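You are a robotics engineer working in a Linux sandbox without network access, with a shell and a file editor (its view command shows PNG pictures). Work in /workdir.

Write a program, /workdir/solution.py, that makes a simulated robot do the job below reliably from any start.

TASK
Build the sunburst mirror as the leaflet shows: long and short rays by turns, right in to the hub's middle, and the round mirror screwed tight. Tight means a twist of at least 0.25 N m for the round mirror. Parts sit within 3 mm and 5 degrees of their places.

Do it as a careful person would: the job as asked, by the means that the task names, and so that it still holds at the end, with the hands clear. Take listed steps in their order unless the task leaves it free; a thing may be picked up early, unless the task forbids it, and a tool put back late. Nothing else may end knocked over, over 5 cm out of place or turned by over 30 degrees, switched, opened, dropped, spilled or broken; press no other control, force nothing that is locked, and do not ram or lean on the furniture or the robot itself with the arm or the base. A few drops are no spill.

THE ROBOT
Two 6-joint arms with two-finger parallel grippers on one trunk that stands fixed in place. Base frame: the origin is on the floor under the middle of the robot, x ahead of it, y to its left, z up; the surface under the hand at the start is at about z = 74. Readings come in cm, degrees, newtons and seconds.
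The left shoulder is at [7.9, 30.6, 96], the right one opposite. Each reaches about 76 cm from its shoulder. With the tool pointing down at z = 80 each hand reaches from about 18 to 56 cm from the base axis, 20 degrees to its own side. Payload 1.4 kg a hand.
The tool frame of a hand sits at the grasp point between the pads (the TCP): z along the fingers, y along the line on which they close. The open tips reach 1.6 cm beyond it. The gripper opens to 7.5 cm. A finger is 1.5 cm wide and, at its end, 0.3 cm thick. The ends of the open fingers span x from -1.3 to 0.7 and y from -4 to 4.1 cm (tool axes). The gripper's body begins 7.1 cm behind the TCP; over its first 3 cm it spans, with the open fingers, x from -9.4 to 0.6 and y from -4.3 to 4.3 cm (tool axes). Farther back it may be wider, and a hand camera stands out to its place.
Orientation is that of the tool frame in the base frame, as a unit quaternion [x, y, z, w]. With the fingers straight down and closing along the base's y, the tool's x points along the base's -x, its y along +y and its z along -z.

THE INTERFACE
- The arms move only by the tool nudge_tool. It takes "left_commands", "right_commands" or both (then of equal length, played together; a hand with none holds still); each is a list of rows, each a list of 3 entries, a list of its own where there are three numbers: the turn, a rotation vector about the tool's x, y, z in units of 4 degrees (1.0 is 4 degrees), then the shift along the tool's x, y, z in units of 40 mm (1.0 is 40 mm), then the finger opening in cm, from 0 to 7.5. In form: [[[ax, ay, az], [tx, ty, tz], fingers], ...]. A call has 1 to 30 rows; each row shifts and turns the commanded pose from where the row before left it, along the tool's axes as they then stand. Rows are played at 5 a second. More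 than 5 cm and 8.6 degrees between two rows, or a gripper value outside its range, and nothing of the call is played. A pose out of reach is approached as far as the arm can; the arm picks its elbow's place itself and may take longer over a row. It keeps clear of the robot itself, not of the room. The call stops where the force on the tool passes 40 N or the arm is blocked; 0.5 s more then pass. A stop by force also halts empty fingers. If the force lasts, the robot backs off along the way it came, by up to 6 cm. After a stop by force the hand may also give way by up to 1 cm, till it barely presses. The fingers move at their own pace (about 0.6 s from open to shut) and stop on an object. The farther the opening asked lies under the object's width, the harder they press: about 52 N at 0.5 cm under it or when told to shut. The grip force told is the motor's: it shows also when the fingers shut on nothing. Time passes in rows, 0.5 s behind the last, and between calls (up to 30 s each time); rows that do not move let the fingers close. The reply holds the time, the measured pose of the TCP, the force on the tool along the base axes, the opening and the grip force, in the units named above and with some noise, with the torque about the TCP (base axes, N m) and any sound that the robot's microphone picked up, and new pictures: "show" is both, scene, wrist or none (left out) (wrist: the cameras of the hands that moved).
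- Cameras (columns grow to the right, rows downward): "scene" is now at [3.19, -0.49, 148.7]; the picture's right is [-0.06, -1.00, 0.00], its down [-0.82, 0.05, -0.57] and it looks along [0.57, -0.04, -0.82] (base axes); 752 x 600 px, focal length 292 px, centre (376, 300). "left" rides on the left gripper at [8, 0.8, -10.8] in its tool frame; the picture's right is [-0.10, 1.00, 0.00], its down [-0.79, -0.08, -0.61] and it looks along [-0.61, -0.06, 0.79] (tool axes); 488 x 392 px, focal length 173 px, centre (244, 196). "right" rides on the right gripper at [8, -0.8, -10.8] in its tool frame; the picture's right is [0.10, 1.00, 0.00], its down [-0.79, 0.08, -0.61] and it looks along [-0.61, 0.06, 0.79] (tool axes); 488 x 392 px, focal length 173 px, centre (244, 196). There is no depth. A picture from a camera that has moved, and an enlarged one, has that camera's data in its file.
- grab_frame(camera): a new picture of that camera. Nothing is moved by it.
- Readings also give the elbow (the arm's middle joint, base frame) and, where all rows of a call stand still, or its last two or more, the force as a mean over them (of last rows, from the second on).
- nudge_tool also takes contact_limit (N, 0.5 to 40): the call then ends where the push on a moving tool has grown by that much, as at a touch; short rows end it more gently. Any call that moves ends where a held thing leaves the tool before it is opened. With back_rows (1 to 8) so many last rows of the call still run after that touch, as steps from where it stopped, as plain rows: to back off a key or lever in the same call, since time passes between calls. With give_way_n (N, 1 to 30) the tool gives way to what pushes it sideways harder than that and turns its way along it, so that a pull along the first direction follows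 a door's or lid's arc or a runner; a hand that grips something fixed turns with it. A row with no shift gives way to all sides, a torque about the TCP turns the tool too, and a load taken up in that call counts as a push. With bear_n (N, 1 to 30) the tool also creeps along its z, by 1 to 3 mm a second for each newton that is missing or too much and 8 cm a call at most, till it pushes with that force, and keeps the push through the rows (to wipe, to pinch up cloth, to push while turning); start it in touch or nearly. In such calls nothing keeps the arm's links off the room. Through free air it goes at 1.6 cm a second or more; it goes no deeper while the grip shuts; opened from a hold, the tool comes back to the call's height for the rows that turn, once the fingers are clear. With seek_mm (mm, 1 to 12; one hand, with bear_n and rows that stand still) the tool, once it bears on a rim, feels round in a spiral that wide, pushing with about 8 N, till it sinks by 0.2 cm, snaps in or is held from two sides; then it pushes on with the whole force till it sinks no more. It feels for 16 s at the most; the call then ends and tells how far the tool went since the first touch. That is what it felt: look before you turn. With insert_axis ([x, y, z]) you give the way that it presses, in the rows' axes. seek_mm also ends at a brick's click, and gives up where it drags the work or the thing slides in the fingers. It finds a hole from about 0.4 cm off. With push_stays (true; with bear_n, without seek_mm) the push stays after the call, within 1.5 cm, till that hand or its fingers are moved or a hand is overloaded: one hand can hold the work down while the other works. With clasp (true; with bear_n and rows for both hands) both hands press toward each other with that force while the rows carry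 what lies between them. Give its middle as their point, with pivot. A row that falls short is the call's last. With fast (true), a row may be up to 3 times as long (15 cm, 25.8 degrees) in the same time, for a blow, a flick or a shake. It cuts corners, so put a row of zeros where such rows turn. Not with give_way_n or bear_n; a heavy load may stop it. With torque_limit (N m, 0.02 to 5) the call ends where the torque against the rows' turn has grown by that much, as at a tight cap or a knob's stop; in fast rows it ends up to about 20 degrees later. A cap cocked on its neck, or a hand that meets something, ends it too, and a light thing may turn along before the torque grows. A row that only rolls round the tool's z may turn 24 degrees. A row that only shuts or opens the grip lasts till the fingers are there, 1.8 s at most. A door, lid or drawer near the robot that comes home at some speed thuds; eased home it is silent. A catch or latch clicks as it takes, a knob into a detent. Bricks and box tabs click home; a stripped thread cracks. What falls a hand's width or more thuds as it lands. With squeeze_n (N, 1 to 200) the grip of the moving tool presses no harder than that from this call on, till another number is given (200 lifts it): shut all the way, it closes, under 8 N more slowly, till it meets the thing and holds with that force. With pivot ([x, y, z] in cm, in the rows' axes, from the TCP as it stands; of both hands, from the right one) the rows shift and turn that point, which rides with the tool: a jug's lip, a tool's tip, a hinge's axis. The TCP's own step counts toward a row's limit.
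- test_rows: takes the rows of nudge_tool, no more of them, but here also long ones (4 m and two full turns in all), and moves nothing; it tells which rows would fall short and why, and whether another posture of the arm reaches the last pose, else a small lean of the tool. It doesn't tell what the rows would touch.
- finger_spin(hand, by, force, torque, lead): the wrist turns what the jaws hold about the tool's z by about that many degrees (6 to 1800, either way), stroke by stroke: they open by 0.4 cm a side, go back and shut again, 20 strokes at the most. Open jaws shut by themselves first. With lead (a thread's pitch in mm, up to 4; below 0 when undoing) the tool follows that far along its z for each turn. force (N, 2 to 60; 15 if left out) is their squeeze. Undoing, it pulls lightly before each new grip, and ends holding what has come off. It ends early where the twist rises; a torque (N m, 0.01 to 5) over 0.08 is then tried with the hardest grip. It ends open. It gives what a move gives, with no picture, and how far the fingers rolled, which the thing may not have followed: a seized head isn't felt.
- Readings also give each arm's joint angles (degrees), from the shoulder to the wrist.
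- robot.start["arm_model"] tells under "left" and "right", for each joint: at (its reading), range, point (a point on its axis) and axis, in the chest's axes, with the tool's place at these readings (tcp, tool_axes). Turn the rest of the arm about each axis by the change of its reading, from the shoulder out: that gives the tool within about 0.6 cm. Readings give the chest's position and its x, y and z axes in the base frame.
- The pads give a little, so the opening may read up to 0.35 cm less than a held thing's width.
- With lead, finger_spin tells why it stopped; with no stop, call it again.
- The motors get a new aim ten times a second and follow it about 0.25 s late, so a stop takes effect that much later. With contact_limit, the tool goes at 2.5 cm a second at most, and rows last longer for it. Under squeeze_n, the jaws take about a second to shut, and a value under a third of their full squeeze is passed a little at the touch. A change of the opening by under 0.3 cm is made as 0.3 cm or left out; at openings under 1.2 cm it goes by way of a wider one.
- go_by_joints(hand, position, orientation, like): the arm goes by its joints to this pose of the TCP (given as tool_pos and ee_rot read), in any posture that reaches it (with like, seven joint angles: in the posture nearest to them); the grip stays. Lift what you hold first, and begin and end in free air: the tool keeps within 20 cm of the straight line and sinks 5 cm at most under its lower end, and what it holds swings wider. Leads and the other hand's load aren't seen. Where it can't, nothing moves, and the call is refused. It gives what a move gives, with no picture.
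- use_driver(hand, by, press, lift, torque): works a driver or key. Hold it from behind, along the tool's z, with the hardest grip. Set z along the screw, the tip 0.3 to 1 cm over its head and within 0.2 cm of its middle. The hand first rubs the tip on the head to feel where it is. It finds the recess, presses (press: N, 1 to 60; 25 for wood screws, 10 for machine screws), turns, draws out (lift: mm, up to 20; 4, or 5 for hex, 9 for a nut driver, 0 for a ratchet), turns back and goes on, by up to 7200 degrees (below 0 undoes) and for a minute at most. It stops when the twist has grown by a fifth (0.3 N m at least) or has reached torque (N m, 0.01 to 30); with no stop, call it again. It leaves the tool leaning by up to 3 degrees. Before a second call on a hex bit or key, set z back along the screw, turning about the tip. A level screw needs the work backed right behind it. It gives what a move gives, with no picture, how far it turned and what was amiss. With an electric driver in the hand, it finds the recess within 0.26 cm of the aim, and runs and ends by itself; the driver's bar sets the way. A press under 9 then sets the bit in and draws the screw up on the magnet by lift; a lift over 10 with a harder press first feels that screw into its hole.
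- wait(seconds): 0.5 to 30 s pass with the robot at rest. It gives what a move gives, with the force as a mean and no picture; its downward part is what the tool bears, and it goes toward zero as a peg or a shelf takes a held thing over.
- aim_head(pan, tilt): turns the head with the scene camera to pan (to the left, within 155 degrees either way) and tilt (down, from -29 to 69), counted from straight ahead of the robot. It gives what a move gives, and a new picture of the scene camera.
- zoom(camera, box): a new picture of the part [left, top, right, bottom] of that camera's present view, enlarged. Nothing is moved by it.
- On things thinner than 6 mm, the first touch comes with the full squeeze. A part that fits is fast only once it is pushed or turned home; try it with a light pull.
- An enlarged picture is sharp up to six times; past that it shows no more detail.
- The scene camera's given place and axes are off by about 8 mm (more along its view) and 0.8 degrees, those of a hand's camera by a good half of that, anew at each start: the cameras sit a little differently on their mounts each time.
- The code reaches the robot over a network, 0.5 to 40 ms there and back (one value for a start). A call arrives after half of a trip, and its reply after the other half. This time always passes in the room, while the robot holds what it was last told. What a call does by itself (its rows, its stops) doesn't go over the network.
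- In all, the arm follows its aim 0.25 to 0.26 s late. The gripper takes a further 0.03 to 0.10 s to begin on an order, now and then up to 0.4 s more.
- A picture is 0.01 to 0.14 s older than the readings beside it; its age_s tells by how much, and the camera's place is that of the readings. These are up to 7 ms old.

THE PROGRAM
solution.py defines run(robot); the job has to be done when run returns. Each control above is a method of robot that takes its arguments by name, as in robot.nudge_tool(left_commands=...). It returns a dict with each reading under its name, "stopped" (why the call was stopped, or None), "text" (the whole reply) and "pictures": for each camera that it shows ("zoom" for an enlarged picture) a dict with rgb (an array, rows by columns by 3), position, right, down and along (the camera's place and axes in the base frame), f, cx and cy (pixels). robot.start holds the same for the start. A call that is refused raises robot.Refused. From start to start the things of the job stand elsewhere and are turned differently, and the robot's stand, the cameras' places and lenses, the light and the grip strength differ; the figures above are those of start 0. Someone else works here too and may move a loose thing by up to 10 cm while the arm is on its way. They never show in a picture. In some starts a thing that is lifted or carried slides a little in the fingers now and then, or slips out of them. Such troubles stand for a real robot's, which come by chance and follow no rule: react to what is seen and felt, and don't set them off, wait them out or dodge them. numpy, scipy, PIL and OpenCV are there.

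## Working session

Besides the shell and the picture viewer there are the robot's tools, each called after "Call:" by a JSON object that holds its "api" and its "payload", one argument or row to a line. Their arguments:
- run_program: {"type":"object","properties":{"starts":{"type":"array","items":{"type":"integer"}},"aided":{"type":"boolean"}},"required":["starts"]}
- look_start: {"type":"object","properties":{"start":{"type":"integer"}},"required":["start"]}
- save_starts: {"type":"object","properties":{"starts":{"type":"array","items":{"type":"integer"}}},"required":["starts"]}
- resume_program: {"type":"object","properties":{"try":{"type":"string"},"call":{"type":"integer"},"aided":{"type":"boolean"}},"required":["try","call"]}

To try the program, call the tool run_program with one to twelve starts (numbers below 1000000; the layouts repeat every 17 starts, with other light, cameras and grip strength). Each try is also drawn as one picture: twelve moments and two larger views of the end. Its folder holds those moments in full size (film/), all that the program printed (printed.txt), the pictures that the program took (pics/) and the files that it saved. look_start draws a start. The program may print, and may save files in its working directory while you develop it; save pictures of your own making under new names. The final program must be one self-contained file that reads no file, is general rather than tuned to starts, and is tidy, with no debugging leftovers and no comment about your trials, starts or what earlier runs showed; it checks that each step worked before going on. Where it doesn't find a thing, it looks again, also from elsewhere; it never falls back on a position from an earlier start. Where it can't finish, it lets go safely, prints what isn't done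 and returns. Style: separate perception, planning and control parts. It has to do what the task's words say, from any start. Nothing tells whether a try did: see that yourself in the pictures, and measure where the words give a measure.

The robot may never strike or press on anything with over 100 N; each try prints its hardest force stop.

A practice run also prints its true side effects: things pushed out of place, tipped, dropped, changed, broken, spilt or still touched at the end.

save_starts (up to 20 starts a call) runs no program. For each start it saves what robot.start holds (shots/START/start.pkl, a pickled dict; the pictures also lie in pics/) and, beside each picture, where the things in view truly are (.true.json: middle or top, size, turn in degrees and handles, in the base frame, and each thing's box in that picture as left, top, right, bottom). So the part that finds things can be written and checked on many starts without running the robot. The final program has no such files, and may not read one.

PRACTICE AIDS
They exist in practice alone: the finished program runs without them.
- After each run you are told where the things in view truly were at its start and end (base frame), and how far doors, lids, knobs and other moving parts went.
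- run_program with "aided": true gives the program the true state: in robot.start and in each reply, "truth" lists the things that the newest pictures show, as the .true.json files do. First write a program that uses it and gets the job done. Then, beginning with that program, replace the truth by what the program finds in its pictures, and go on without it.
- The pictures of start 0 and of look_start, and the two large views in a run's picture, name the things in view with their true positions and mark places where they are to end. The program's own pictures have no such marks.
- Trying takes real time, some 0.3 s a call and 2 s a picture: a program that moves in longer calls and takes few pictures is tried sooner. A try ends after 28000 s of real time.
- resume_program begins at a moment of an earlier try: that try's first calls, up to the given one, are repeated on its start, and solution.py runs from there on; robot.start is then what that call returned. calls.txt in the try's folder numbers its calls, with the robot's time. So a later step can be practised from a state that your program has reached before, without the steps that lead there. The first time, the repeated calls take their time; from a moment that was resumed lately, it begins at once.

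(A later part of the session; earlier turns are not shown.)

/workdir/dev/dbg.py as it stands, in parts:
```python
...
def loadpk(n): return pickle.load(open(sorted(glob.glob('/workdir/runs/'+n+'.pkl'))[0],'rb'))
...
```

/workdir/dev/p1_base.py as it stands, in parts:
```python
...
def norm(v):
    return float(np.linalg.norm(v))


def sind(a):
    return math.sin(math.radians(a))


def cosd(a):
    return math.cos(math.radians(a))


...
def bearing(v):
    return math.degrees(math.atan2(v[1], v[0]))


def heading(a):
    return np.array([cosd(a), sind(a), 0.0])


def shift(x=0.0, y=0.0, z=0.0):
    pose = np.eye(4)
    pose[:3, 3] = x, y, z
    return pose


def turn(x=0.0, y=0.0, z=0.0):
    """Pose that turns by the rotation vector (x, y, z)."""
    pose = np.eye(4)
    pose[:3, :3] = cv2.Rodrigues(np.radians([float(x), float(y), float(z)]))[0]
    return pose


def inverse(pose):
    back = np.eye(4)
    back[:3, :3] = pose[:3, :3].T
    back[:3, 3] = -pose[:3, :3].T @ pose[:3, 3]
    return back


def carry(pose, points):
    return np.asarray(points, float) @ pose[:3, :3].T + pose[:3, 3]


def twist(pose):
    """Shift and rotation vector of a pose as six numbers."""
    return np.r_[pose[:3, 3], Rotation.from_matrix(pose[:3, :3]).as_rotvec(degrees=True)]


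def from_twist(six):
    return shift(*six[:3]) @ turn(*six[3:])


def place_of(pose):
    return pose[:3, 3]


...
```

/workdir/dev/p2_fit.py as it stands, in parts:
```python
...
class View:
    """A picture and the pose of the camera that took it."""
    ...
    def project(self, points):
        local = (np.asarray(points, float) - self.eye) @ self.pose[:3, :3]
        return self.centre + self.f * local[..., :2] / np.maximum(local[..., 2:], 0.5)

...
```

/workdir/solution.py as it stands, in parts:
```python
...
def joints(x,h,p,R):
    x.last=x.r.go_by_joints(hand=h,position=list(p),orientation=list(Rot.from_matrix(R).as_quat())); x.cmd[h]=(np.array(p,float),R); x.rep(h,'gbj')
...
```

View /workdir/start0/pics/000_scene.png

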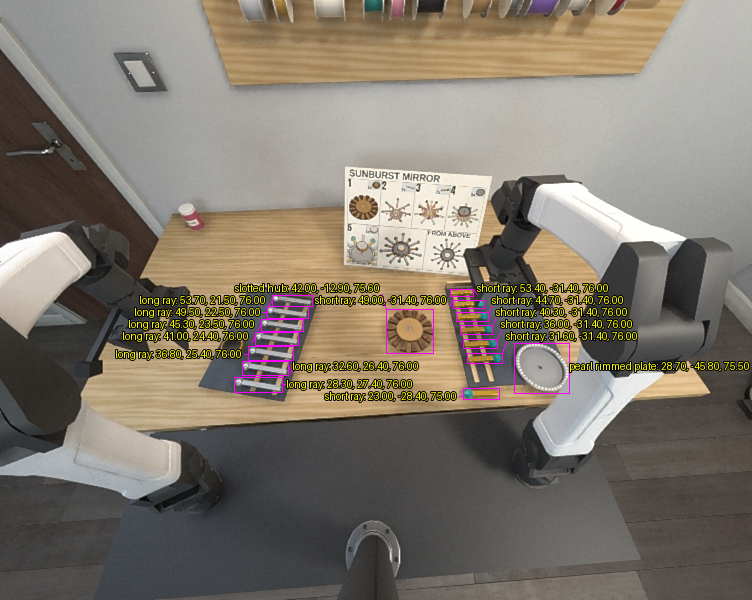

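```bash
cd /workdir; cat dev/e5.py; cat dev/dbg.py; cat dev/t3.py; cat dev/t4.py; cat dev/mont.py; cat shots/0/pics/000_scene.true.json | head -c 1500
```

```text
def jmove(x,h,q1,w=None,hold=1):
    q0=ik(h,*x.cmd[h]); n=2
    while True:
        qs=[q0+(q1-q0)*(k+1)/n for k in range(n)]; F=[fk(h,q) for q in [q0]+qs]
        if all(np.linalg.norm(a[0]-b[0])<4 and np.linalg.norm(rv(a[1].T@b[1]))<8 for a,b in zip(F,F[1:])): break
        n+=1
    qs+=[q1]*hold
    for i in range(0,len(qs),30): play(x,h,qs[i:i+30],w)
def okq(q): return q is not None and -80<q[1]<110 and 22<q[2]<170 and abs(q[3])<85 and abs(q[4])<80 and abs(q[5])<112
def run(robot):
    x=X(robot); rng=np.random.default_rng(1)
    pk={h:ik(h,np.array([14,s*57,100.]),Rz(s*75)@DOWN) for h,s in(('left',1),('right',-1))}
    for h in pk: jmove(x,h,pk[h])
    x.last=robot.aim_head(pan=0,tilt=58)
    d=dict(x.last['pictures']['scene']); d['truth']=x.last.get('truth'); x.keep('s',d)
    hub=np.array([t['centre'] for t in d['truth'] if 'hub' in t['name']][0])
    for k,y in enumerate((34,0,-34)): x.zoom('scene',box_at(d,[42,y,75],d['f'] and 752/(d['f']*80/82)*1.0),f'st{k}')
    x.zoom('scene',box_at(d,hub,5),'s_hub')
    for h in pk:
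        n=0
        for it in range(3000):
            R=Rz(rng.uniform(-170,170))@Rx(rng.normal(0,8))@Ry(rng.normal(0,8))@DOWN
            p=hub+R@[-rng.uniform(8,11),rng.uniform(-3,3),-rng.uniform(6,13)]; q=ik(h,p,R)
            if not okq(q) or p[2]<81 or p[0]>hub[0]+6: continue
            if n==0: q2=q.copy(); q2[1]-=15; q2[2]-=5; q2[3]=min(q2[3]+20,85); jmove(x,h,q2)
            jmove(x,h,q,w=7.5 if n<1 else 2.0)
            if n<2:
                x.last=robot.wait(seconds=.5); pp=x.grab(h,f'{h}_f{n}'); x.zoom(h,[164,130,324,258.5],f'{h}_fz{n}')
            else: pp=x.grab(h,f'{h}_h{n}')
            n+=1
            if n==(26 if LONG else 8): break
        if n:
            q2=q if okq(q) else ik(h,*x.cmd[h]); q2=q2.copy(); q2[1]-=15; q2[2]-=5; q2[3]=min(q2[3]+20,85); jmove(x,h,q2); jmove(x,h,pk[h])
LONG=True
import pickle, glob
np.set_printoptions(precision=2,suppress=True,linewidth=200)
def picpose(p):
    T=np.eye(4); T[:3,:3]=Rotation.from_matrix(np.array([p['right'],p['down'],p['along']]).T).as_matrix(); T[:3,3]=p['position']; return T
def loadpk(n): return pickle.load(open(sorted(glob.glob('/workdir/runs/'+n+'.pkl'))[0],'rb'))
def loadv(n):
    p=loadpk(n); v=View(p,picpose(p)); v.pic=p; return v
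def overlay(view,items,name=None,s=2,hidden=None):
    im=cv2.resize(view.rgb,None,fx=s,fy=s,interpolation=cv2.INTER_CUBIC); C=[(0,255,0),(255,0,255),(0,120,255),(255,0,0)]
    for k,(m,T) in enumerate(items):
        P=carry(T,m.edges(carry(inverse(T),view.eye))[:,:3])
        if hidden is not None: P=P[~hidden(P,view.eye)]
        for u in view.project(P):
            if abs(u).max()<3000: cv2.circle(im,tuple(np.round((u*s-.5)*16).astype(int).tolist()),16,C[k%4],-1,cv2.LINE_AA,4)
    if name: cv2.imwrite(name,im[...,::-1])
    return im
for f in ('p1_base','p2_fit','dbg','lib0','kin1'): exec(open(f'/workdir/dev/{f}.py').read())
def toothness(v):
    im=cv2.GaussianBlur(v.rgb.astype(np.float32),(0,0),1.)+3; return np.log(im[...,0]*im[...,2]/im[...,1]**2)
def search(v,hub):
    T=np.clip(toothness(v),-.35,.15); lum=np.log(v.smooth.mean(2)+5); T=(T-.3*lum).astype(np.float32); best=(-9,); rr=np.array([4.9,5.6,6.3])
    o=np.array([[i,j,0] for i in np.arange(-3,3.1,.25) for j in np.arange(-3,3.1,.25)])
    for yaw in np.arange(-12,13,3):
        a=np.concatenate([ring(r,1.44,14,yaw+SLOT_STEP/2) for r in rr]); b=np.concatenate([ring(r,1.2,14,yaw) for r in rr])
        for dz in(-1,0,1):
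            s=lambda P: cv2.remap(T,(v.project(carry(hub,o[:,None]+P+[0,0,dz]))-.5).astype(np.float32),None,cv2.INTER_LINEAR,borderMode=cv2.BORDER_REPLICATE)
            val=np.clip(s(a)-s(b),-.3,.3).mean(1); i=val.argmax()
            if val[i]>best[0]: best=(val[i],hub@shift(*o[i][:2],dz)@turn(z=yaw))
    return best[1]
out={}
for s in(17,18,19,27):
    sc=loadpk(f'009_start{s}/s'); t=[t for t in sc['truth'] if 'hub' in t['name']][0]; hub=shift(*t['centre'][:2],74)@turn(z=t['yaw'])
    v=loadv(f'009_start{s}/s_hub'); f=fit_pose([v],HubModel(),search(v,hub),[1,1,1,4,4,4],[.4,.3,.2,.1,.06,.06]); print(s,'scene',twist(inverse(hub)@f.pose),round(f.support,2))
    for h in('left','right'):
        D=[]
        for n in sorted(glob.glob(f'../runs/009_start{s}/{h}_[hf][0-9]*.pkl')):
            v=loadv(n[8:-4]); f=fit_pose([v],HubModel(),search(v,hub),[1,1,1,4,4,4],[.4,.3,.2,.1,.06,.06,.06])
            r=v.pic['read']; q=qread(h,r); p,R=fk(h,q); T=np.eye(4); T[:3,:3]=R; T[:3,3]=p
            if f.support>.75 and f.count>120: D.append((q,inverse(v.pose)@f.pose,f.spread,inverse(T)@v.pose,twist(inverse(hub)@f.pose)))
        E=np.array([d[4] for d in D]); print(h,len(D),E.mean(0),E.std(0)); out[s,h]=(hub,D)
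    print([twist(d[3]) for d in D[:2]],np.std([twist(d[3]) for d in D],0))
pickle.dump(out,open('/tmp/kd.pkl','wb'))
for f in ('p1_base','p2_fit','dbg','lib0','kin1'): exec(open(f'/workdir/dev/{f}.py').read())
from scipy.optimize import least_squares
np.set_printoptions(precision=2,suppress=True,linewidth=200)
out=pickle.load(open('/tmp/kd.pkl','rb'))
def FK(h,q):
    p,R=fk(h,q); T=np.eye(4); T[:3,:3]=R; T[:3,3]=p; return T
def torque(h,q):
    Z=Rz(q[0]); a2,a3,a4=q[1],q[1]+q[2]-DEL,q[1]+q[2]+q[3]
    S=np.array([2.,0,0]); E=S+[L1*sd(a2),0,L1*cd(a2)]; J=E+[L2*sd(a3),0,L2*cd(a3)]; W=J+[L3*sd(a4),0,L3*cd(a4)]
    R4=Ry(a4-90); R=R4@Rz(q[4])@Rx(q[5])@REF; H=W+R@[1.5,0,7]
    ms=[(1.2,(S+E)/2,1),(1.0,(E+J)/2,2),(.45,J*.3+W*.7,3),(.35,W,4),(.8,H,5)]
    ax=[None,(S,[0,1,0]),(E,[0,1,0]),(J,[0,1,0]),(W,R4[:,2]),(W,R[:,2])]
    return np.array([0]+[sum(np.cross(c-ax[j][0],[0,0,-9.81*m])@ax[j][1] for m,c,k in ms if k>=j)/100 for j in range(1,6)])
if __name__=='__main__':
  for (s,h),(hub,D) in out.items():
    M=from_twist(np.mean([twist(d[3]) for d in D],0))
    if s==17: print(h,twist(M),M[:3,:3].T)
    Q=[]
    for d in D:
        T=FK(h,d[0])@d[3]@inverse(M); Q.append(ik(h,T[:3,3],T[:3,:3]))
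    TQ=np.array([torque(h,q) for q in Q])
    def res(z,mode,raw=False):
        R=[]; C=M@from_twist(z[6:12]); H=hub@shift(z[12],z[13])@turn(z=z[14])
        for q,tq,d in zip(Q,TQ,D):
            qq=q+z[:6]+(z[15:21]*tq if mode>0 else 0)+(z[21:27]*np.tanh(tq/.05) if mode>1 else 0)
            e=twist(inverse(FK(h,qq)@C@d[1])@H); R.append(e if raw else e/np.hypot(d[2],[.05,.05,.05,.1,.1,.1]))
        if raw: return np.array(R)
        return np.r_[np.ravel(R),z[:6]/2,z[6:9]/.3,z[9:12]/.4,z[12:15]/[.05,.05,.3],z[15:21]/[1,.3,.3,1,1,1],z[21:27]/.5]
    for mode in(0,1,2):
        r=least_squares(res,np.zeros(27),args=(mode,)); z=r.x
        print(s,h,mode,'cost',round(r.cost/len(D),1),'rms',res(z,mode,1).std(0),*(('off',z[:6],'cam',z[6:12],'k',z[16:21],'b',z[22:27]) if mode==2 else ()))
import sys
from PIL import Image
def mont(out,files,cols,scale=1.0):
    ims=[Image.open(f).convert('RGB') for f in files]
    ims=[i.resize((int(i.width*scale),int(i.height*scale)),Image.LANCZOS) if scale!=1 else i for i in ims]
    w=max(i.width for i in ims);h=max(i.height for i in ims)
    W=Image.new('RGB',(w*cols,h*((len(ims)+cols-1)//cols)))
    for k,i in enumerate(ims): W.paste(i,((k%cols)*w,(k//cols)*h))
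    W.save(out)
if __name__=='__main__':
    mont('/tmp/a.png',sys.argv[3:],int(sys.argv[1]),float(sys.argv[2]))
{"time_s": 0.0, "things": [{"name": "slotted hub", "centre": [42.0, -12.9, 75.6], "size": [13.6, 13.6, 3.3], "yaw": 119.0, "tilt": 0, "foot_top_z": [74.0, 77.3], "box": [386, 309, 433, 353]}, {"name": "long ray", "centre": [28.3, 27.4, 76.0], "size": [12.2, 2.4, 2.4], "yaw": 77.0, "tilt": 0, "foot_top_z": [74.8, 77.2], "box": [234, 377, 282, 392]}, {"name": "short ray", "centre": [23.0, -28.4, 75.0], "size": [8.8, 2.4, 2.4], "yaw": 88.0, "tilt": 175, "foot_top_z": [73.4, 76.5], "box": [463, 388, 499, 399]}, {"name": "long ray", "centre": [32.6, 26.4, 76.0], "size": [12.2, 2.4, 2.4], "yaw": 77.0, "tilt": 0, "foot_top_z": [74.8, 77.2], "box": [242, 361, 288, 375]}, {"name": "short ray", "centre": [31.6, -31.4, 76.0], "size": [8.8, 2.4, 2.4], "yaw": -90.0, "tilt": 0, "foot_top_z": [74.8, 77.2], "box": [467, 353, 502, 363]}, {"name": "long ray", "centre": [36.8, 25.4, 76.0], "size": [12.2, 2.4, 2.4], "yaw": 77.0, "tilt": 0, "foot_top_z": [74.8, 77.2], "box": [248, 346, 293, 360]}, {"name": "short ray", "centre": [36.0, -31.4, 76.0], "size": [8.8, 2.4, 2.4], "yaw": -90.0, "tilt": 0, "foot_top_z": [74.8, 77.2], "box": [463, 339, 497, 348]}, {"name": "long ray", "centre": [41.0, 24.4, 76.0], "size": [12.2, 2.4, 2.4], "yaw": 77.0, "tilt": 0, "foot_top_z": [74.8, 77.2], "box": [255, 332, 298, 345]}, {"name": "short ray", "centre": [40.3, -31.4, 76.0], "size": [8.8, 2.4, 2.4], "yaw": -90.0, "tilt": 0, "foot_top_z": [74.8, 77.2], "box": [460, 325, 492, 334]}, {"name": "long ray", "centr
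```

```bash
cd /workdir; ls runs/005_start0 runs/004_start0 runs/008_start11 | tr '\n' ' '; cat dev/t6.py
```

```text
runs/004_start0: calls.txt film film.png h0.pkl h0.png h0z.pkl h0z.png h1.pkl h1.png h1z.pkl h1z.png h2.pkl h2.png h3.pkl h3.png h4.pkl h4.png h5.pkl h5.png pics printed.txt s_hub.pkl s_hub.png solution.py  runs/005_start0: a.pkl a.png az0.pkl az0.png az1.pkl az1.png az2.pkl az2.png b.pkl b.png bz0.pkl bz0.png c.pkl c.png calls.txt cz0.pkl cz0.png cz1.pkl cz1.png cz2.pkl cz2.png d.pkl d.png dz0.pkl dz0.png dz1.pkl dz1.png e.pkl e.png ez0.pkl ez0.png ez1.pkl ez1.png f.pkl f.png film film.png fz0.pkl fz0.png g.pkl g.png gz0.pkl gz0.png gz1.pkl gz1.png i.pkl i.png iz0.pkl iz0.png j.pkl j.png jz0.pkl jz0.png pics printed.txt s.pkl s.png s_hub.pkl s_hub.png s_lr.pkl s_lr.png s_mir.pkl s_mir.png s_plate.pkl s_plate.png s_sr.pkl s_sr.png solution.py  runs/008_start11: D.pkl calls.txt film film.png pics printed.txt solution.py for f in ('p1_base','p2_fit','dbg','lib0','kin1'): exec(open(f'/workdir/dev/{f}.py').read())
np.set_printoptions(precision=3,suppress=True,linewidth=200)
def FK(h,q):
    p,R=fk(h,q); T=np.eye(4); T[:3,:3]=R; T[:3,3]=p; return T
MM={}
for h in('left','right'):
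    A=[];Z=[]
    for i in range(17):
        d=pickle.load(open(f'../shots/{i}/start.pkl','rb')); q=qread(h,d); A.append(twist(inverse(FK(h,q))@picpose(d['pictures'][h]))); Z.append(np.r_[q-qraw(h,d),FK(h,q)[:3,3]-d[h+'_tool_pos'],rv(FK(h,q)[:3,:3]@DOWN.T)])
    print(h,np.mean(A,0),np.std(A,0)); print(np.std(Z,0)); MM[h]=from_twist(np.mean(A,0))
def tips(v,w):
    out=[]
    for s in(-1,1):
        u=v.project([.4,s*(w/2+.15),1.6]); r=int(v.f*.06); x0,y0=(u-r).astype(int); win=v.smooth[y0:y0+2*r+r//2,x0:x0+2*r].max(2)
        lo,hi=np.percentile(win,[3,70]); n,lab=cv2.connectedComponents((win<lo+.45*(hi-lo)).astype(np.uint8)); k=np.bincount(lab[-1],minlength=2)[1:].argmax()+1
        ys,xs=np.nonzero(lab==k); top=ys.min(); out.append([x0+xs[ys<=top+.004*v.f].mean()+.5,y0+top,top>0 and hi>2*lo])
    return np.array(out)
for s in(17,18,19,27):
  for h in('left','right'):
    L=[]
    for n in(0,1):
        p=loadpk(f'009_start{s}/{h}_fz{n}'); v=View(p,MM[h]); w=p['read'][h+'_width']; t=tips(v,w)
        if t[:,2].all():
            a,b=v.sight(t[:,:2]); k=np.linalg.lstsq(np.stack([-a,b],1),[0,w+.3,0],rcond=None)[0]; L.append((w,v.eye+(a*k[0]+b*k[1])/2))
    print(s,h,L)
```

```bash
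cd /workdir/runs/005_start0; python ../../dev/mont.py 3 1 a.png c.png d.png ez0.png iz0.png jz0.png
```

```text
(no output)
```

View /tmp/a.png

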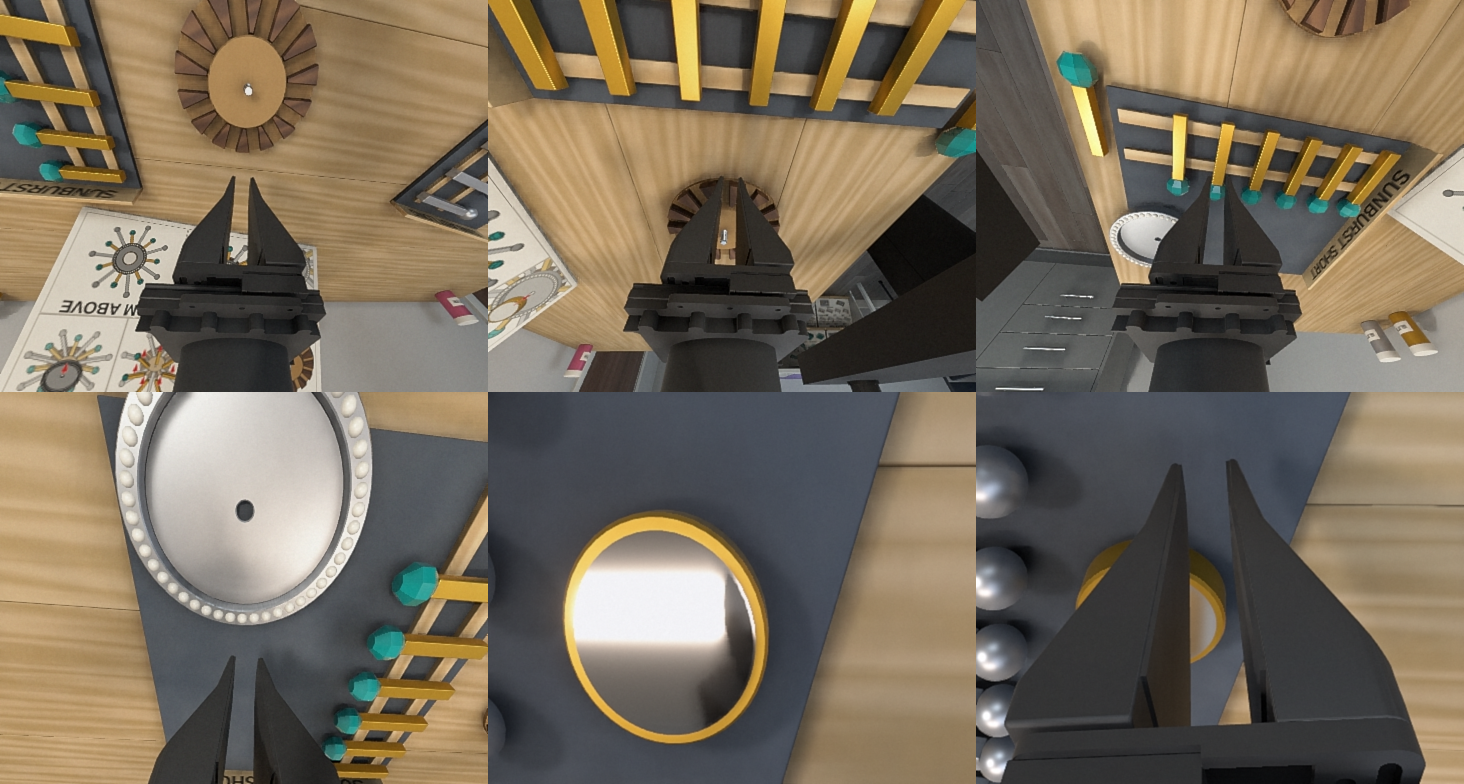

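```bash
cd /workdir/dev; cat > p3_kin.py <<'EOF'
# ---------------------------------------------------------------------------
# Planning: the arm's kinematics and paths
# ---------------------------------------------------------------------------

SIDES = {"left": 1.0, "right": -1.0}
UPPER_ARM, FOREARM, WRIST = 26.4, math.hypot(24.5, 6.0), 7.4
FOREARM_BEND = bearing((24.5, 6.0))
HAND = turn(y=90.0) @ shift(4.395, 0.0, 16.625)
HAND_BACK = inverse(HAND)
DOWN = turn(y=180.0)
JOINT_LOW = np.array([-135.0, -70.0, 32.0, -83.0, -80.0, -113.0])
JOINT_HIGH = np.array([135.0, 105.0, 160.0, 83.0, 80.0, 113.0])


def arm_root(side):
    return np.array([6.0, 30.0 * SIDES[side], 96.0])


def to_polar(joints):
    """Swing, reach and height of the wrist, pitch, tilt and roll of the hand."""
    pitch = joints[1] + joints[2] + joints[3]
    links = ((UPPER_ARM, joints[1]), (FOREARM, joints[1] + joints[2] - FOREARM_BEND), (WRIST, pitch))
    reach = 2.0 + sum(length * sind(angle) for length, angle in links)
    height = sum(length * cosd(angle) for length, angle in links)
    return np.array([joints[0], reach, height, pitch, joints[4], joints[5]])


def from_polar(polar):
    """The joints for a polar pose. Beyond the arm's reach the elbow comes out straight."""
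    swing, reach, height, pitch, tilt, roll = polar
    r, z = reach - 2.0 - WRIST * sind(pitch), height - WRIST * cosd(pitch)
    cosine = (r * r + z * z - UPPER_ARM ** 2 - FOREARM ** 2) / (2 * UPPER_ARM * FOREARM)
    bend = math.degrees(math.acos(max(-1.0, min(1.0, cosine))))
    shoulder = bearing((z, r)) - bearing((UPPER_ARM + FOREARM * cosd(bend), FOREARM * sind(bend)))
    elbow = bend + FOREARM_BEND
    return np.array([swing, shoulder, elbow, pitch - shoulder - elbow, tilt, roll])


def tool_pose(side, joints):
    swing, reach, height, pitch, tilt, roll = to_polar(joints)
    wrist = shift(*arm_root(side)) @ turn(z=swing) @ shift(reach, 0.0, height)
    return wrist @ turn(y=pitch - 90.0) @ turn(z=tilt) @ turn(x=roll) @ HAND


def arm_joints(side, pose):
    wrist = pose @ HAND_BACK
    offset = place_of(wrist) - arm_root(side)
    swing = bearing(offset)
    axes = turn(z=-swing) @ wrist
    pitch = (bearing((axes[0, 0], -axes[2, 0])) + 90.0) % 360.0
    tilt = math.degrees(math.asin(max(-1.0, min(1.0, axes[1, 0]))))
    roll = bearing((axes[1, 1], -axes[1, 2]))
    return from_polar([swing, math.hypot(offset[0], offset[1]), offset[2], pitch, tilt, roll])


def elbow_place(side, joints):
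    reach = 2.0 + UPPER_ARM * sind(joints[1])
    return arm_root(side) + reach * heading(joints[0]) + [0.0, 0.0, UPPER_ARM * cosd(joints[1])]


def joint_room(joints):
    """Degrees left to the nearest joint limit; negative if the pose can't be taken."""
    return float(np.minimum(joints - JOINT_LOW, JOINT_HIGH - joints).min())


def slopes(function, values, step=0.01):
    """A function's value and its derivatives by each of the values."""
    base = function(values)
    return base, np.array([function(values + step * e) - base for e in np.eye(len(values))]).T / step


def read_joints(side, reply):
    """The joint readings, refined with the finer readings of tool and elbow."""
    told, sign = reply[side + "_joint angles"], -SIDES[side]
    rough = np.array([sign * told[0], told[1], told[3], told[4], sign * (90.0 - told[5]), sign * told[6]])
    tool = shift(*reply[side + "_tool_pos"])
    tool[:3, :3] = Rotation.from_quat(reply[side + "_ee_rot"]).as_matrix()

    def misfit(joints):
        off = twist(inverse(tool) @ tool_pose(side, joints))
        elbow = elbow_place(side, joints) - reply[side + "_elbow"]
        return np.r_[(joints - rough) / 0.03, off[:3] / 0.01, off[3:] / 0.04, elbow / 0.01]

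    error, slope = slopes(misfit, rough)
    return rough - np.linalg.lstsq(slope, error, rcond=None)[0]


def eased(count):
    """Shares of a way for so many rows, starting and ending slowly."""
    speed = np.minimum(np.minimum(np.arange(count), np.arange(count)[::-1]) + 1.0, 3.0)
    return np.cumsum(speed) / speed.sum()


def sampled(side, joints_at, pace):
    """Joints along a way, at most pace cm and twice as many degrees apart."""
    poses = [tool_pose(side, joints_at(t)) for t in np.linspace(0.0, 1.0, 9)]
    steps = [twist(inverse(a) @ b) for a, b in zip(poses, poses[1:])]
    rows = 8 * max(max(norm(s[:3]), norm(s[3:]) / 2.1) for s in steps) / pace
    return [joints_at(t) for t in eased(math.ceil(rows + min(rows, 2.0)) or 1)]


def swing_path(side, start, goal, pace):
    a, b = to_polar(start), to_polar(goal)
    return sampled(side, lambda t: from_polar(a + t * (b - a)), pace)


def straight_path(side, start, goal, pace, pivot=(0.0, 0.0, 0.0)):
    """The pivot, a point of the tool, goes straight while the tool turns evenly about it."""
    a, b = (tool_pose(side, joints) @ shift(*pivot) for joints in (start, goal))
    run, spin = place_of(b) - place_of(a), twist(inverse(a) @ b)[3:]
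    back = inverse(shift(*pivot))
    return sampled(side, lambda t: arm_joints(side, shift(*run * t) @ a @ turn(*spin * t) @ back), pace)


def camera_pose(picture):
    pose = shift(*picture["position"])
    axes = np.array([picture["right"], picture["down"], picture["along"]]).T
    pose[:3, :3] = Rotation.from_matrix(axes).as_matrix()
    return pose


EOF
cat > x_ctl0.py <<'EOF'
import pickle
np.set_printoptions(precision=2,suppress=True,linewidth=200)
FRICTION=np.array([0.38,1.7,0.95,0.75,0.62,0.62])
LOG=[]
class Link:
    def __init__(s,robot): s.robot=robot; s.reply=robot.start; s.n=0
    def call(s,name,**k):
        r=getattr(s.robot,name)(**k); s.n+=1
        if 'left_tool_pos' in r: s.reply=r
        return r
class Arm:
    def __init__(s,link,side):
        s.link,s.side=link,side; s.joints=read_joints(side,link.reply); s.aim=s.joints.copy(); s.opening=7.5; s.offsets=np.zeros(6)
        s.mount=inverse(tool_pose(side,s.joints))@camera_pose(link.reply['pictures'][side]); s.way=np.zeros(6)
    def pose(s): return tool_pose(s.side,s.joints+s.offsets)
    def solve(s,pose): return arm_joints(s.side,pose)-s.offsets
    def play(s,aims,tag='',**k):
        rows=[]; a=s.aim; q0=s.joints.copy(); marks=[]
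        for b in aims:
            st=twist(inverse(tool_pose(s.side,a))@tool_pose(s.side,b)); n=max(1,math.ceil(max(norm(st[:3])/4.8,norm(st[3:])/8.2)))
            for i in range(n):
                st=twist(inverse(tool_pose(s.side,a+(b-a)*i/n))@tool_pose(s.side,a+(b-a)*(i+1)/n)); rows.append([list(st[3:]/4),list(st[:3]/4),float(s.opening)]); marks.append(a+(b-a)*(i+1)/n)
            a=b
        for i in range(0,len(rows),30):
            r=s.link.call('nudge_tool',**{s.side+'_commands':rows[i:i+30]},**k); s.aim=marks[min(i+29,len(rows)-1)]; s.joints=read_joints(s.side,r)
            if r['stopped']: print('STOP',r['stopped']); break
        LOG.append(dict(tag=tag,side=s.side,q0=q0,q=s.joints.copy(),aim=s.aim.copy(),aims=np.array(aims),F=r[s.side+'_force'],M=r[s.side+'_wrist_torque'],t=r['time_s'],stop=r['stopped'],w=r[s.side+'_width']))
        return r
    def follow(s,path,tag='follow',**k):
        aims=[]; last=s.joints; way=np.zeros(6)
        for q in path:
            moved=np.abs(q-last)>0.08; way=np.where(moved,np.sign(q-last),way); last=np.where(moved,q,last); aims.append(q+way*FRICTION)
        r=s.play(aims+aims[-1:],tag,**k); LOG[-1].update(way=way,goal=path[-1]); return r
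    def swing(s,goal,pace=3.3): return s.follow(swing_path(s.side,s.joints,goal,pace),'swing')
    def line(s,pose,pace=1.5,**k): return s.follow([q-s.offsets for q in straight_path(s.side,s.joints+s.offsets,arm_joints(s.side,pose),pace)],'line',**k)
    def grip(s,w,**k):
        s.play([s.joints],'neutral'); s.opening=w; return s.play([s.aim],'grip',**k)
    def look(s,box=None):
        r=s.link.call('grab_frame',camera=s.side) if box is None else s.link.call('zoom',camera=s.side,box=[float(b) for b in box])
        p=r['pictures'][s.side if box is None else 'zoom']; v=View(p,s.pose()@s.mount); v.pic=dict(p,truth=r.get('truth'),q=s.joints.copy(),w=s.link.reply[s.side+'_width']); return v
def keep(name,obj): pickle.dump(obj,open(name+'.pkl','wb'))
EOF
cat > e6.py <<'EOF'
def run(robot):
    link=Link(robot); A={h:Arm(link,h) for h in SIDES}; rng=np.random.default_rng(3)
    A['left'].swing(arm_joints('left',shift(14,57,100)@turn(z=75)@DOWN))
    a=A['right']
    r=link.call('aim_head',pan=0,tilt=58); sp=r['pictures']['scene']; sv=View(sp,camera_pose(sp))
    # side view of the fingers
    a.grip(0.0)
    for k,s6 in enumerate((90,-90)):
        a.swing(np.array([45.,-20,110,25,0,s6])); link.call('wait',seconds=.5)
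        u=sv.project(carry(a.pose(),[-2,0,-3])); p=link.call('zoom',camera='scene',box=[u[0]-62.5,u[1]-50,u[0]+62.5,u[1]+50])['pictures']['zoom']
        keep(f'side{k}',dict(p,tool=a.pose()))
    a.grip(3.0)
    for it in range(40):
        while True:
            T=shift(rng.uniform(22,55),rng.uniform(-40,10),rng.uniform(87,90))@turn(z=rng.uniform(-180,180))@DOWN; q=a.solve(T)
            if joint_room(q)>0 and joint_room(a.solve(shift(z=-5)@T))>0: break
        a.swing(q); a.line(shift(z=-4)@T,1.0)
        if it%2: a.play([a.joints]*3,'neutral')
        for k in range(4):
            d=rng.uniform(.05,.6,6)*rng.choice([-1,0,1],6); g=a.joints+d; n=2+it%2
            a.play([g+np.sign(d)*FRICTION]*n+[g],f'pulse{n}'); LOG[-1].update(way=np.sign(d),goal=g)
        a.line(T,1.5)
    keep('log',LOG); print(link.reply['time_s'],link.n)
EOF
cat p1_base.py p2_fit.py p3_kin.py x_ctl0.py e6.py > ../solution.py; cd ..; python -c "
exec(open('solution.py').read())
q=np.array([20,30,80,60,10,-50.]);print(arm_joints('left',tool_pose('left',q)),tool_pose('right',np.array([45.,-20,110,25,0,90])))
d=pickle.load(open('shots/0/start.pkl','rb'));print(read_joints('left',d),read_joints('right',d),tool_pose('left',read_joints('left',d)))"
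```

```text
[ 20.  30.  80.  60.  10. -50.] [[ -0.71   0.3    0.64  30.64]
 [  0.71   0.3    0.64   0.86]
 [ -0.     0.91  -0.42 116.65]
 [  0.     0.     0.     1.  ]]
[ 18.62   6.99 102.65  71.13   0.42  17.97] [ 1.18 18.19 88.52 73.36  0.7   0.82] [[-1.   -0.01 -0.01 29.98]
 [-0.01  1.    0.   39.64]
 [ 0.01  0.   -1.   95.67]
 [ 0.    0.    0.    1.  ]]
```

Call:
{"api": "run_program", "payload": {
  "starts": [0,17],
  "aided": true
}}

```text
start 0: the program ran to its end; ended at 539 s after 314 calls; force stops 0; side effects: none; picture: runs/010_start0/film.png
truly, at the start (base frame, cm): slotted hub middle [42.0, -12.9, 75.6], turned 119.0 degrees; long ray middle [28.3, 27.4, 76.0], turned 77.0 degrees; short ray middle [23.0, -28.4, 75.0], turned 88.0 degrees; long ray middle [32.6, 26.4, 76.0], turned 77.0 degrees; short ray middle [31.6, -31.4, 76.0], turned -90.0 degrees; long ray middle [36.8, 25.4, 76.0], turned 77.0 degrees; short ray middle [36.0, -31.4, 76.0], turned -90.0 degrees; long ray middle [41.0, 24.4, 76.0], turned 77.0 degrees; short ray middle [40.3, -31.4, 76.0], turned -90.0 degrees; long ray middle [45.3, 23.5, 76.0], turned 77.0 degrees; short ray middle [44.7, -31.4, 76.0], turned -90.0 degrees; long ray middle [49.5, 22.5, 76.0], turned 77.0 degrees; short ray middle [49.0, -31.4, 76.0], turned -90.0 degrees; long ray middle [53.7, 21.5, 76.0], turned 77.0 degrees; short ray middle [53.4, -31.4, 76.0], turned -90.0 degrees; pearl rimmed plate middle [28.7, -45.8, 75.5], turned 2.0 degrees
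truly, at the end (base frame, cm): slotted hub middle [42.0, -12.9, 75.6], turned 119.0 degrees; long ray middle [28.3, 27.4, 76.0], turned 77.0 degrees; short ray middle [23.0, -28.4, 75.0], turned 88.0 degrees; long ray middle [32.6, 26.4, 76.0], turned 77.0 degrees; short ray middle [31.6, -31.4, 76.0], turned -90.0 degrees; long ray middle [36.8, 25.4, 76.0], turned 77.0 degrees; short ray middle [36.0, -31.4, 76.0], turned -90.0 degrees; long ray middle [41.0, 24.4, 76.0], turned 77.0 degrees; short ray middle [40.3, -31.4, 76.0], turned -90.0 degrees; long ray middle [45.3, 23.5, 76.0], turned 77.0 degrees; short ray middle [44.7, -31.4, 76.0], turned -90.0 degrees; long ray middle [49.5, 22.5, 76.0], turned 77.0 degrees; short ray middle [49.0, -31.4, 76.0], turned -90.0 degrees; long ray middle [53.7, 21.5, 76.0], turned 77.0 degrees; short ray middle [53.4, -31.4, 76.0], turned -90.0 degrees; pearl rimmed plate middle [28.7, -45.8, 75.5], turned 2.0 degrees
539.2 314

start 17: the program ran to its end; ended at 552 s after 314 calls; force stops 0; side effects: none; picture: runs/010_start17/film.png
truly, at the start (base frame, cm): slotted hub middle [42.0, -12.9, 75.6], turned 119.0 degrees; long ray middle [28.3, 27.4, 76.0], turned 77.0 degrees; short ray middle [23.0, -28.4, 75.0], turned 88.0 degrees; long ray middle [32.6, 26.4, 76.0], turned 77.0 degrees; short ray middle [31.6, -31.4, 76.0], turned -90.0 degrees; long ray middle [36.8, 25.4, 76.0], turned 77.0 degrees; short ray middle [36.0, -31.4, 76.0], turned -90.0 degrees; long ray middle [41.0, 24.4, 76.0], turned 77.0 degrees; short ray middle [40.3, -31.4, 76.0], turned -90.0 degrees; long ray middle [45.3, 23.5, 76.0], turned 77.0 degrees; short ray middle [44.7, -31.4, 76.0], turned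 -90.0 degrees; long ray middle [49.5, 22.5, 76.0], turned 77.0 degrees; short ray middle [49.0, -31.4, 76.0], turned -90.0 degrees; long ray middle [53.7, 21.5, 76.0], turned 77.0 degrees; short ray middle [53.4, -31.4, 76.0], turned -90.0 degrees; pearl rimmed plate middle [28.7, -45.8, 75.5], turned 2.0 degrees
truly, at the end (base frame, cm): slotted hub middle [42.0, -12.9, 75.6], turned 119.0 degrees; long ray middle [28.3, 27.4, 76.0], turned 77.0 degrees; short ray middle [23.0, -28.4, 75.0], turned 88.0 degrees; long ray middle [32.6, 26.4, 76.0], turned 77.0 degrees; short ray middle [31.6, -31.4, 76.0], turned -90.0 degrees; long ray middle [36.8, 25.4, 76.0], turned 77.0 degrees; short ray middle [36.0, -31.4, 76.0], turned -90.0 degrees; long ray middle [41.0, 24.4, 76.0], turned 77.0 degrees; short ray middle [40.3, -31.4, 76.0], turned -90.0 degrees; long ray middle [45.3, 23.5, 76.0], turned 77.0 degrees; short ray middle [44.7, -31.4, 76.0], turned -90.0 degrees; long ray middle [49.5, 22.5, 76.0], turned 77.0 degrees; short ray middle [49.0, -31.4, 76.0], turned -90.0 degrees; long ray middle [53.7, 21.5, 76.0], turned 77.0 degrees; short ray middle [53.4, -31.4, 76.0], turned -90.0 degrees; pearl rimmed plate middle [28.7, -45.8, 75.5], turned 2.0 degrees
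551.6 314
```

```bash
cd /workdir/dev; cat > env.py <<'EOF'
for f in ('p1_base','p2_fit','p3_kin','dbg'): exec(open(f'/workdir/dev/{f}.py').read())
EOF
cat > t7.py <<'EOF'
exec(open('env.py').read())
FR=np.array([0.38,1.7,0.95,0.75,0.62,0.62])
def jac(side,q):
    T=tool_pose(side,q); J=[]
    for e in np.eye(6):
        U=tool_pose(side,q+.01*e); J.append(np.r_[(U[:3,3]-T[:3,3])/100,Rotation.from_matrix(U[:3,:3]@T[:3,:3].T).as_rotvec()]/np.radians(.01))
    return np.array(J)
for s in(0,17):
    L=[l for l in loadpk(f'010_start{s}/log') if l['side']=='right'][6:]
    for tag in('swing','line'):
        S=[l for l in L if l['tag']==tag]; E=np.array([l['aim']-l['q'] for l in S]); W=np.array([l['way'] for l in S]); D=np.array([l['q']-l['q0'] for l in S])
        for sg in(1,-1):
            m=np.where((W==sg)&(abs(D)>1),E,np.nan); print(s,tag,sg,np.nanmean(m,0),np.nanstd(m,0))
    tau=np.array([jac('right',l['q'])@np.r_[l['F'],l['M']] for l in L]); E=np.array([l['aim']-l['q'] for l in L])
    for j in range(6):
        k=np.polyfit(tau[:,j],E[:,j],1); print(j,k,(E[:,j]-np.polyval(k,tau[:,j])).std().round(3),E[:,j].std().round(2))
    for tag in('pulse2','pulse3'):
        S=[l for l in L if l['tag']==tag]; W=np.array([l['goal']-l['q0'] for l in S]); D=np.array([l['q']-l['q0'] for l in S])
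        print(tag,[(np.polyfit(abs(W[:,j])[W[:,j]!=0],(D[:,j]*np.sign(W[:,j]))[W[:,j]!=0],1)) for j in range(6)],np.nanstd(np.where(W!=0,D-W,np.nan),0),np.nanstd(np.where(W==0,D,np.nan),0))
ims=[]
for k in(0,1):
    p=loadpk(f'010_start0/side{k}'); v=View(p,camera_pose(p)); im=p['rgb'].copy()
    for x in range(-6,3):
        for z in range(-8,3): cv2.circle(im,tuple(v.project(carry(p['tool'],[x,0,z])).astype(int).tolist()),3 if x==z==0 else 1,(255,0,0),-1)
    ims.append(im)
cv2.imwrite('/tmp/a.png',np.hstack(ims)[...,::-1])
EOF
python t7.py
```

```text
0 swing 1 [ 0.44  1.35  0.67  0.33 -0.4   0.71] [0.14 0.35 0.2  0.34 0.   0.2 ]
0 swing -1 [-0.01 -0.85 -1.21 -0.72   nan -0.87] [0.15 0.31 0.54 0.2   nan 0.21]
0 line 1 [0.51 1.27 0.48 0.25  nan 0.38] [0.12 0.28 0.34 0.27  nan 0.  ]
0 line -1 [  nan -0.99 -1.05 -0.68   nan -0.83] [ nan 0.37 0.34 0.27  nan 0.16]
0 [-0.1   0.22] 0.204 0.2
1 [-0.8   0.17] 0.802 0.83
2 [-0.84 -0.23] 0.473 0.6
3 [ 0.25 -0.13] 0.384 0.39
4 [-0.66  0.04] 0.404 0.41
5 [-3.22 -0.11] 0.411 0.45
pulse2 [array([ 1.26, -0.04]), array([1.4 , 0.33]), array([0.43, 0.33]), array([1.02, 0.16]), array([ 0.58, -0.03]), array([ 0.76, -0.03])] [0.15 0.57 0.25 0.25 0.2  0.18] [0.11 0.04 0.08 0.12 0.06 0.04]
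pulse3 [array([0.49, 0.2 ]), array([1.67, 0.23]), array([0.86, 0.17]), array([1.  , 0.18]), array([ 0.56, -0.03]), array([ 0.86, -0.05])] [0.1  0.6  0.31 0.28 0.19 0.17] [0.08 0.04 0.12 0.09 0.05 0.04]
17 swing 1 [ 0.02  0.87  0.69  0.65 -0.34  0.65] [0.12 0.36 0.34 0.36 0.   0.19]
17 swing -1 [-0.59 -1.34 -0.88 -0.24   nan -0.98] [0.23 0.28 0.53 0.31  nan 0.24]
17 line 1 [0.13 0.66 0.82 0.59  nan 0.66] [0.   0.25 0.31 0.42  nan 0.1 ]
17 line -1 [-0.61 -1.54 -0.76 -0.36   nan -1.21] [0.31 0.49 0.47 0.31  nan 0.21]
0 [-0.28 -0.27] 0.259 0.26
1 [-0.66 -0.27] 0.81 0.83
2 [-0.69  0.04] 0.524 0.61
3 [0.14 0.14] 0.429 0.43
4 [-0.37  0.09] 0.393 0.39
5 [-3.1  -0.15] 0.449 0.48
pulse2 [array([0.53, 0.08]), array([1.5 , 0.21]), array([1.07, 0.1 ]), array([0.59, 0.31]), array([0.41, 0.01]), array([0.35, 0.09])] [0.13 0.5  0.4  0.32 0.22 0.22] [0.16 0.03 0.09 0.12 0.05 0.08]
pulse3 [array([ 1.54, -0.13]), array([0.67, 0.61]), array([0.75, 0.31]), array([1.  , 0.26]), array([ 0.56, -0.01]), array([ 1.13, -0.09])] [0.21 0.58 0.38 0.33 0.18 0.23] [0.18 0.04 0.1  0.12 0.06 0.04]/workdir/dev/t7.py:13: RuntimeWarning: Mean of empty slice
  m=np.where((W==sg)&(abs(D)>1),E,np.nan); print(s,tag,sg,np.nanmean(m,0),np.nanstd(m,0))
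numpy/lib/_nanfunctions_impl.py:2015: RuntimeWarning: Degrees of freedom <= 0 for slice.
  var = nanvar(a, axis=axis, dtype=dtype, out=out, ddof=ddof,
```

View /tmp/a.png

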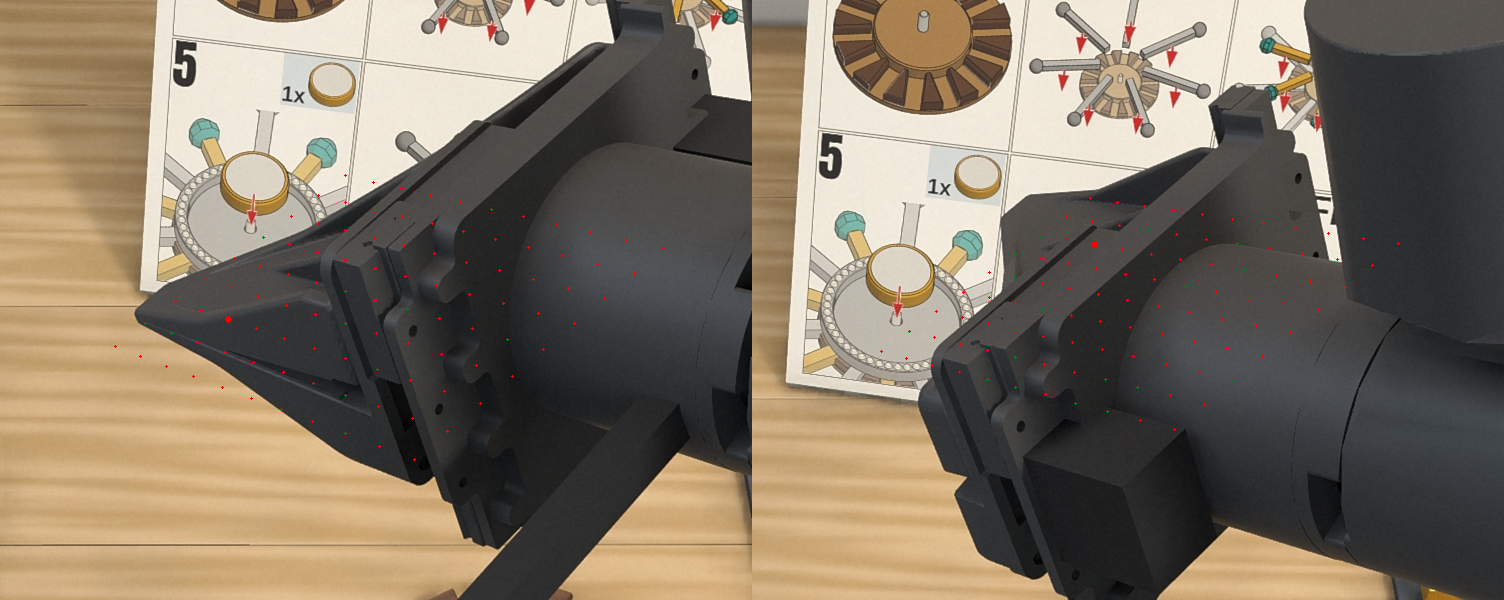

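```bash
cd /workdir/dev; cat > t8.py <<'EOF'
exec(open('env.py').read())
from scipy.optimize import least_squares
for s in(0,17):
    A=[l for l in loadpk(f'010_start{s}/log') if l['side']=='right']; L=A[6:]; T0=tool_pose('right',A[0]['q0']); print('start',twist(inverse(DOWN)@T0)[3:],T0[:3,3])
    S=[l for l in L if l['tag'] in('swing','line')]; W=np.array([l['way'] for l in S]); D=np.array([l['q']-l['q0'] for l in S])
    V=np.array([l['aims'][-2]-l['aims'][-3] for l in S])
    def res(z,mode):
        E=T0@from_twist(z[:6])@inverse(T0); R=[]
        for l,w,d,v in zip(S,W,D,V):
            lag=arm_joints('right',E@tool_pose('right',l['aim']))-l['q']; R.append((lag-w*z[6:12]-(mode>0)*z[12:18]-(mode>1)*z[18:24]*np.tanh(v/.5))*(abs(d)>1))
        return np.r_[np.ravel(R),z[:6]*.3,z[12:]*.3]
    for mode in(0,1,2):
        r=least_squares(res,np.zeros(24),args=(mode,)); z=r.x; R=r.fun[:-18].reshape(-1,6)
        print(mode,np.sqrt((R**2).sum(0)/(abs(D)>1).sum(0)),'cmd0',(T0@from_twist(z[:6]))[:3,3],twist(inverse(DOWN)@T0@from_twist(z[:6]))[3:],'band',z[6:12],z[12:18],z[18:])
for i in range(0,17,3):
    d=pickle.load(open(f'../shots/{i}/start.pkl','rb')); print(d['left_tool_pos'],d['left_ee_rot'],d['right_tool_pos'],d['right_ee_rot'])
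EOF
python t8.py
```

```text
start [-0.7   0.08 -0.37] [ 37.   -29.09  95.77]
0 [0.14 0.32 0.31 0.24 0.   0.2 ] cmd0 [ 36.82 -29.24  95.76] [-0.67  0.37 -0.05] band [ 0.27  1.11  0.84  0.49 -0.14  0.77] [0. 0. 0. 0. 0. 0.] [0. 0. 0. 0. 0. 0.]
1 [0.14 0.32 0.31 0.24 0.   0.2 ] cmd0 [ 36.84 -29.14  95.81] [-0.71  0.22 -0.22] band [ 0.27  1.11  0.84  0.49 -0.27  0.78] [ 0.17 -0.08 -0.03 -0.07 -0.    0.03] [0. 0. 0. 0. 0. 0.]
2 [0.14 0.32 0.31 0.24 0.   0.18] cmd0 [ 36.84 -29.14  95.8 ] [-0.7   0.21 -0.22] band [ 0.29  1.19  0.73  0.41 -0.27  0.58] [ 0.17 -0.06 -0.01 -0.1  -0.    0.01] [-0.04 -0.14  0.14  0.11 -0.    0.24]
start [-0.7   0.19 -0.39] [ 36.47 -27.38  95.75]
0 [0.22 0.39 0.4  0.35 0.   0.22] cmd0 [ 36.48 -27.22  95.56] [-0.55  0.38 -0.55] band [ 0.27  1.12  0.79  0.47 -0.23  0.83] [0. 0. 0. 0. 0. 0.] [0. 0. 0. 0. 0. 0.]
1 [0.21 0.38 0.4  0.35 0.   0.21] cmd0 [ 36.52 -27.27  95.89] [-0.82 -0.44 -0.46] band [ 0.32  1.15  0.77  0.47 -0.88  0.83] [-0.12 -0.66  0.04 -0.2  -0.   -0.09] [0. 0. 0. 0. 0. 0.]
2 [0.21 0.37 0.4  0.35 0.   0.2 ] cmd0 [ 36.53 -27.27  95.9 ] [-0.82 -0.47 -0.46] band [ 0.37  1.21  0.62  0.4  -0.91  0.93] [-0.12 -0.68  0.05 -0.22  0.   -0.09] [-0.07 -0.11  0.21  0.1   0.   -0.12]
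[29.98, 39.63, 95.66] [-0.006, 1.0, 0.002, -0.008] [37.01, -29.09, 95.75] [-0.003, 1.0, 0.006, -0.001]
[33.71, 20.57, 98.27] [0.001, 1.0, -0.002, -0.001] [31.95, -8.82, 95.73] [-0.007, 1.0, 0.003, -0.003]
[29.69, 15.24, 98.85] [0.004, 1.0, -0.004, -0.002] [31.97, -8.49, 95.83] [-0.007, 1.0, 0.004, -0.003]
[25.18, 47.88, 100.52] [-0.006, 1.0, 0.004, -0.002] [27.31, -44.72, 95.41] [0.006, 1.0, 0.0, -0.009]
[30.56, 12.75, 95.82] [0.006, 1.0, -0.006, -0.003] [30.21, -14.03, 95.79] [-0.003, 1.0, 0.004, -0.003]
[31.82, 10.7, 95.74] [0.003, 1.0, 0.003, 0.003] [23.8, -49.01, 97.64] [0.005, 1.0, -0.003, -0.001]
```

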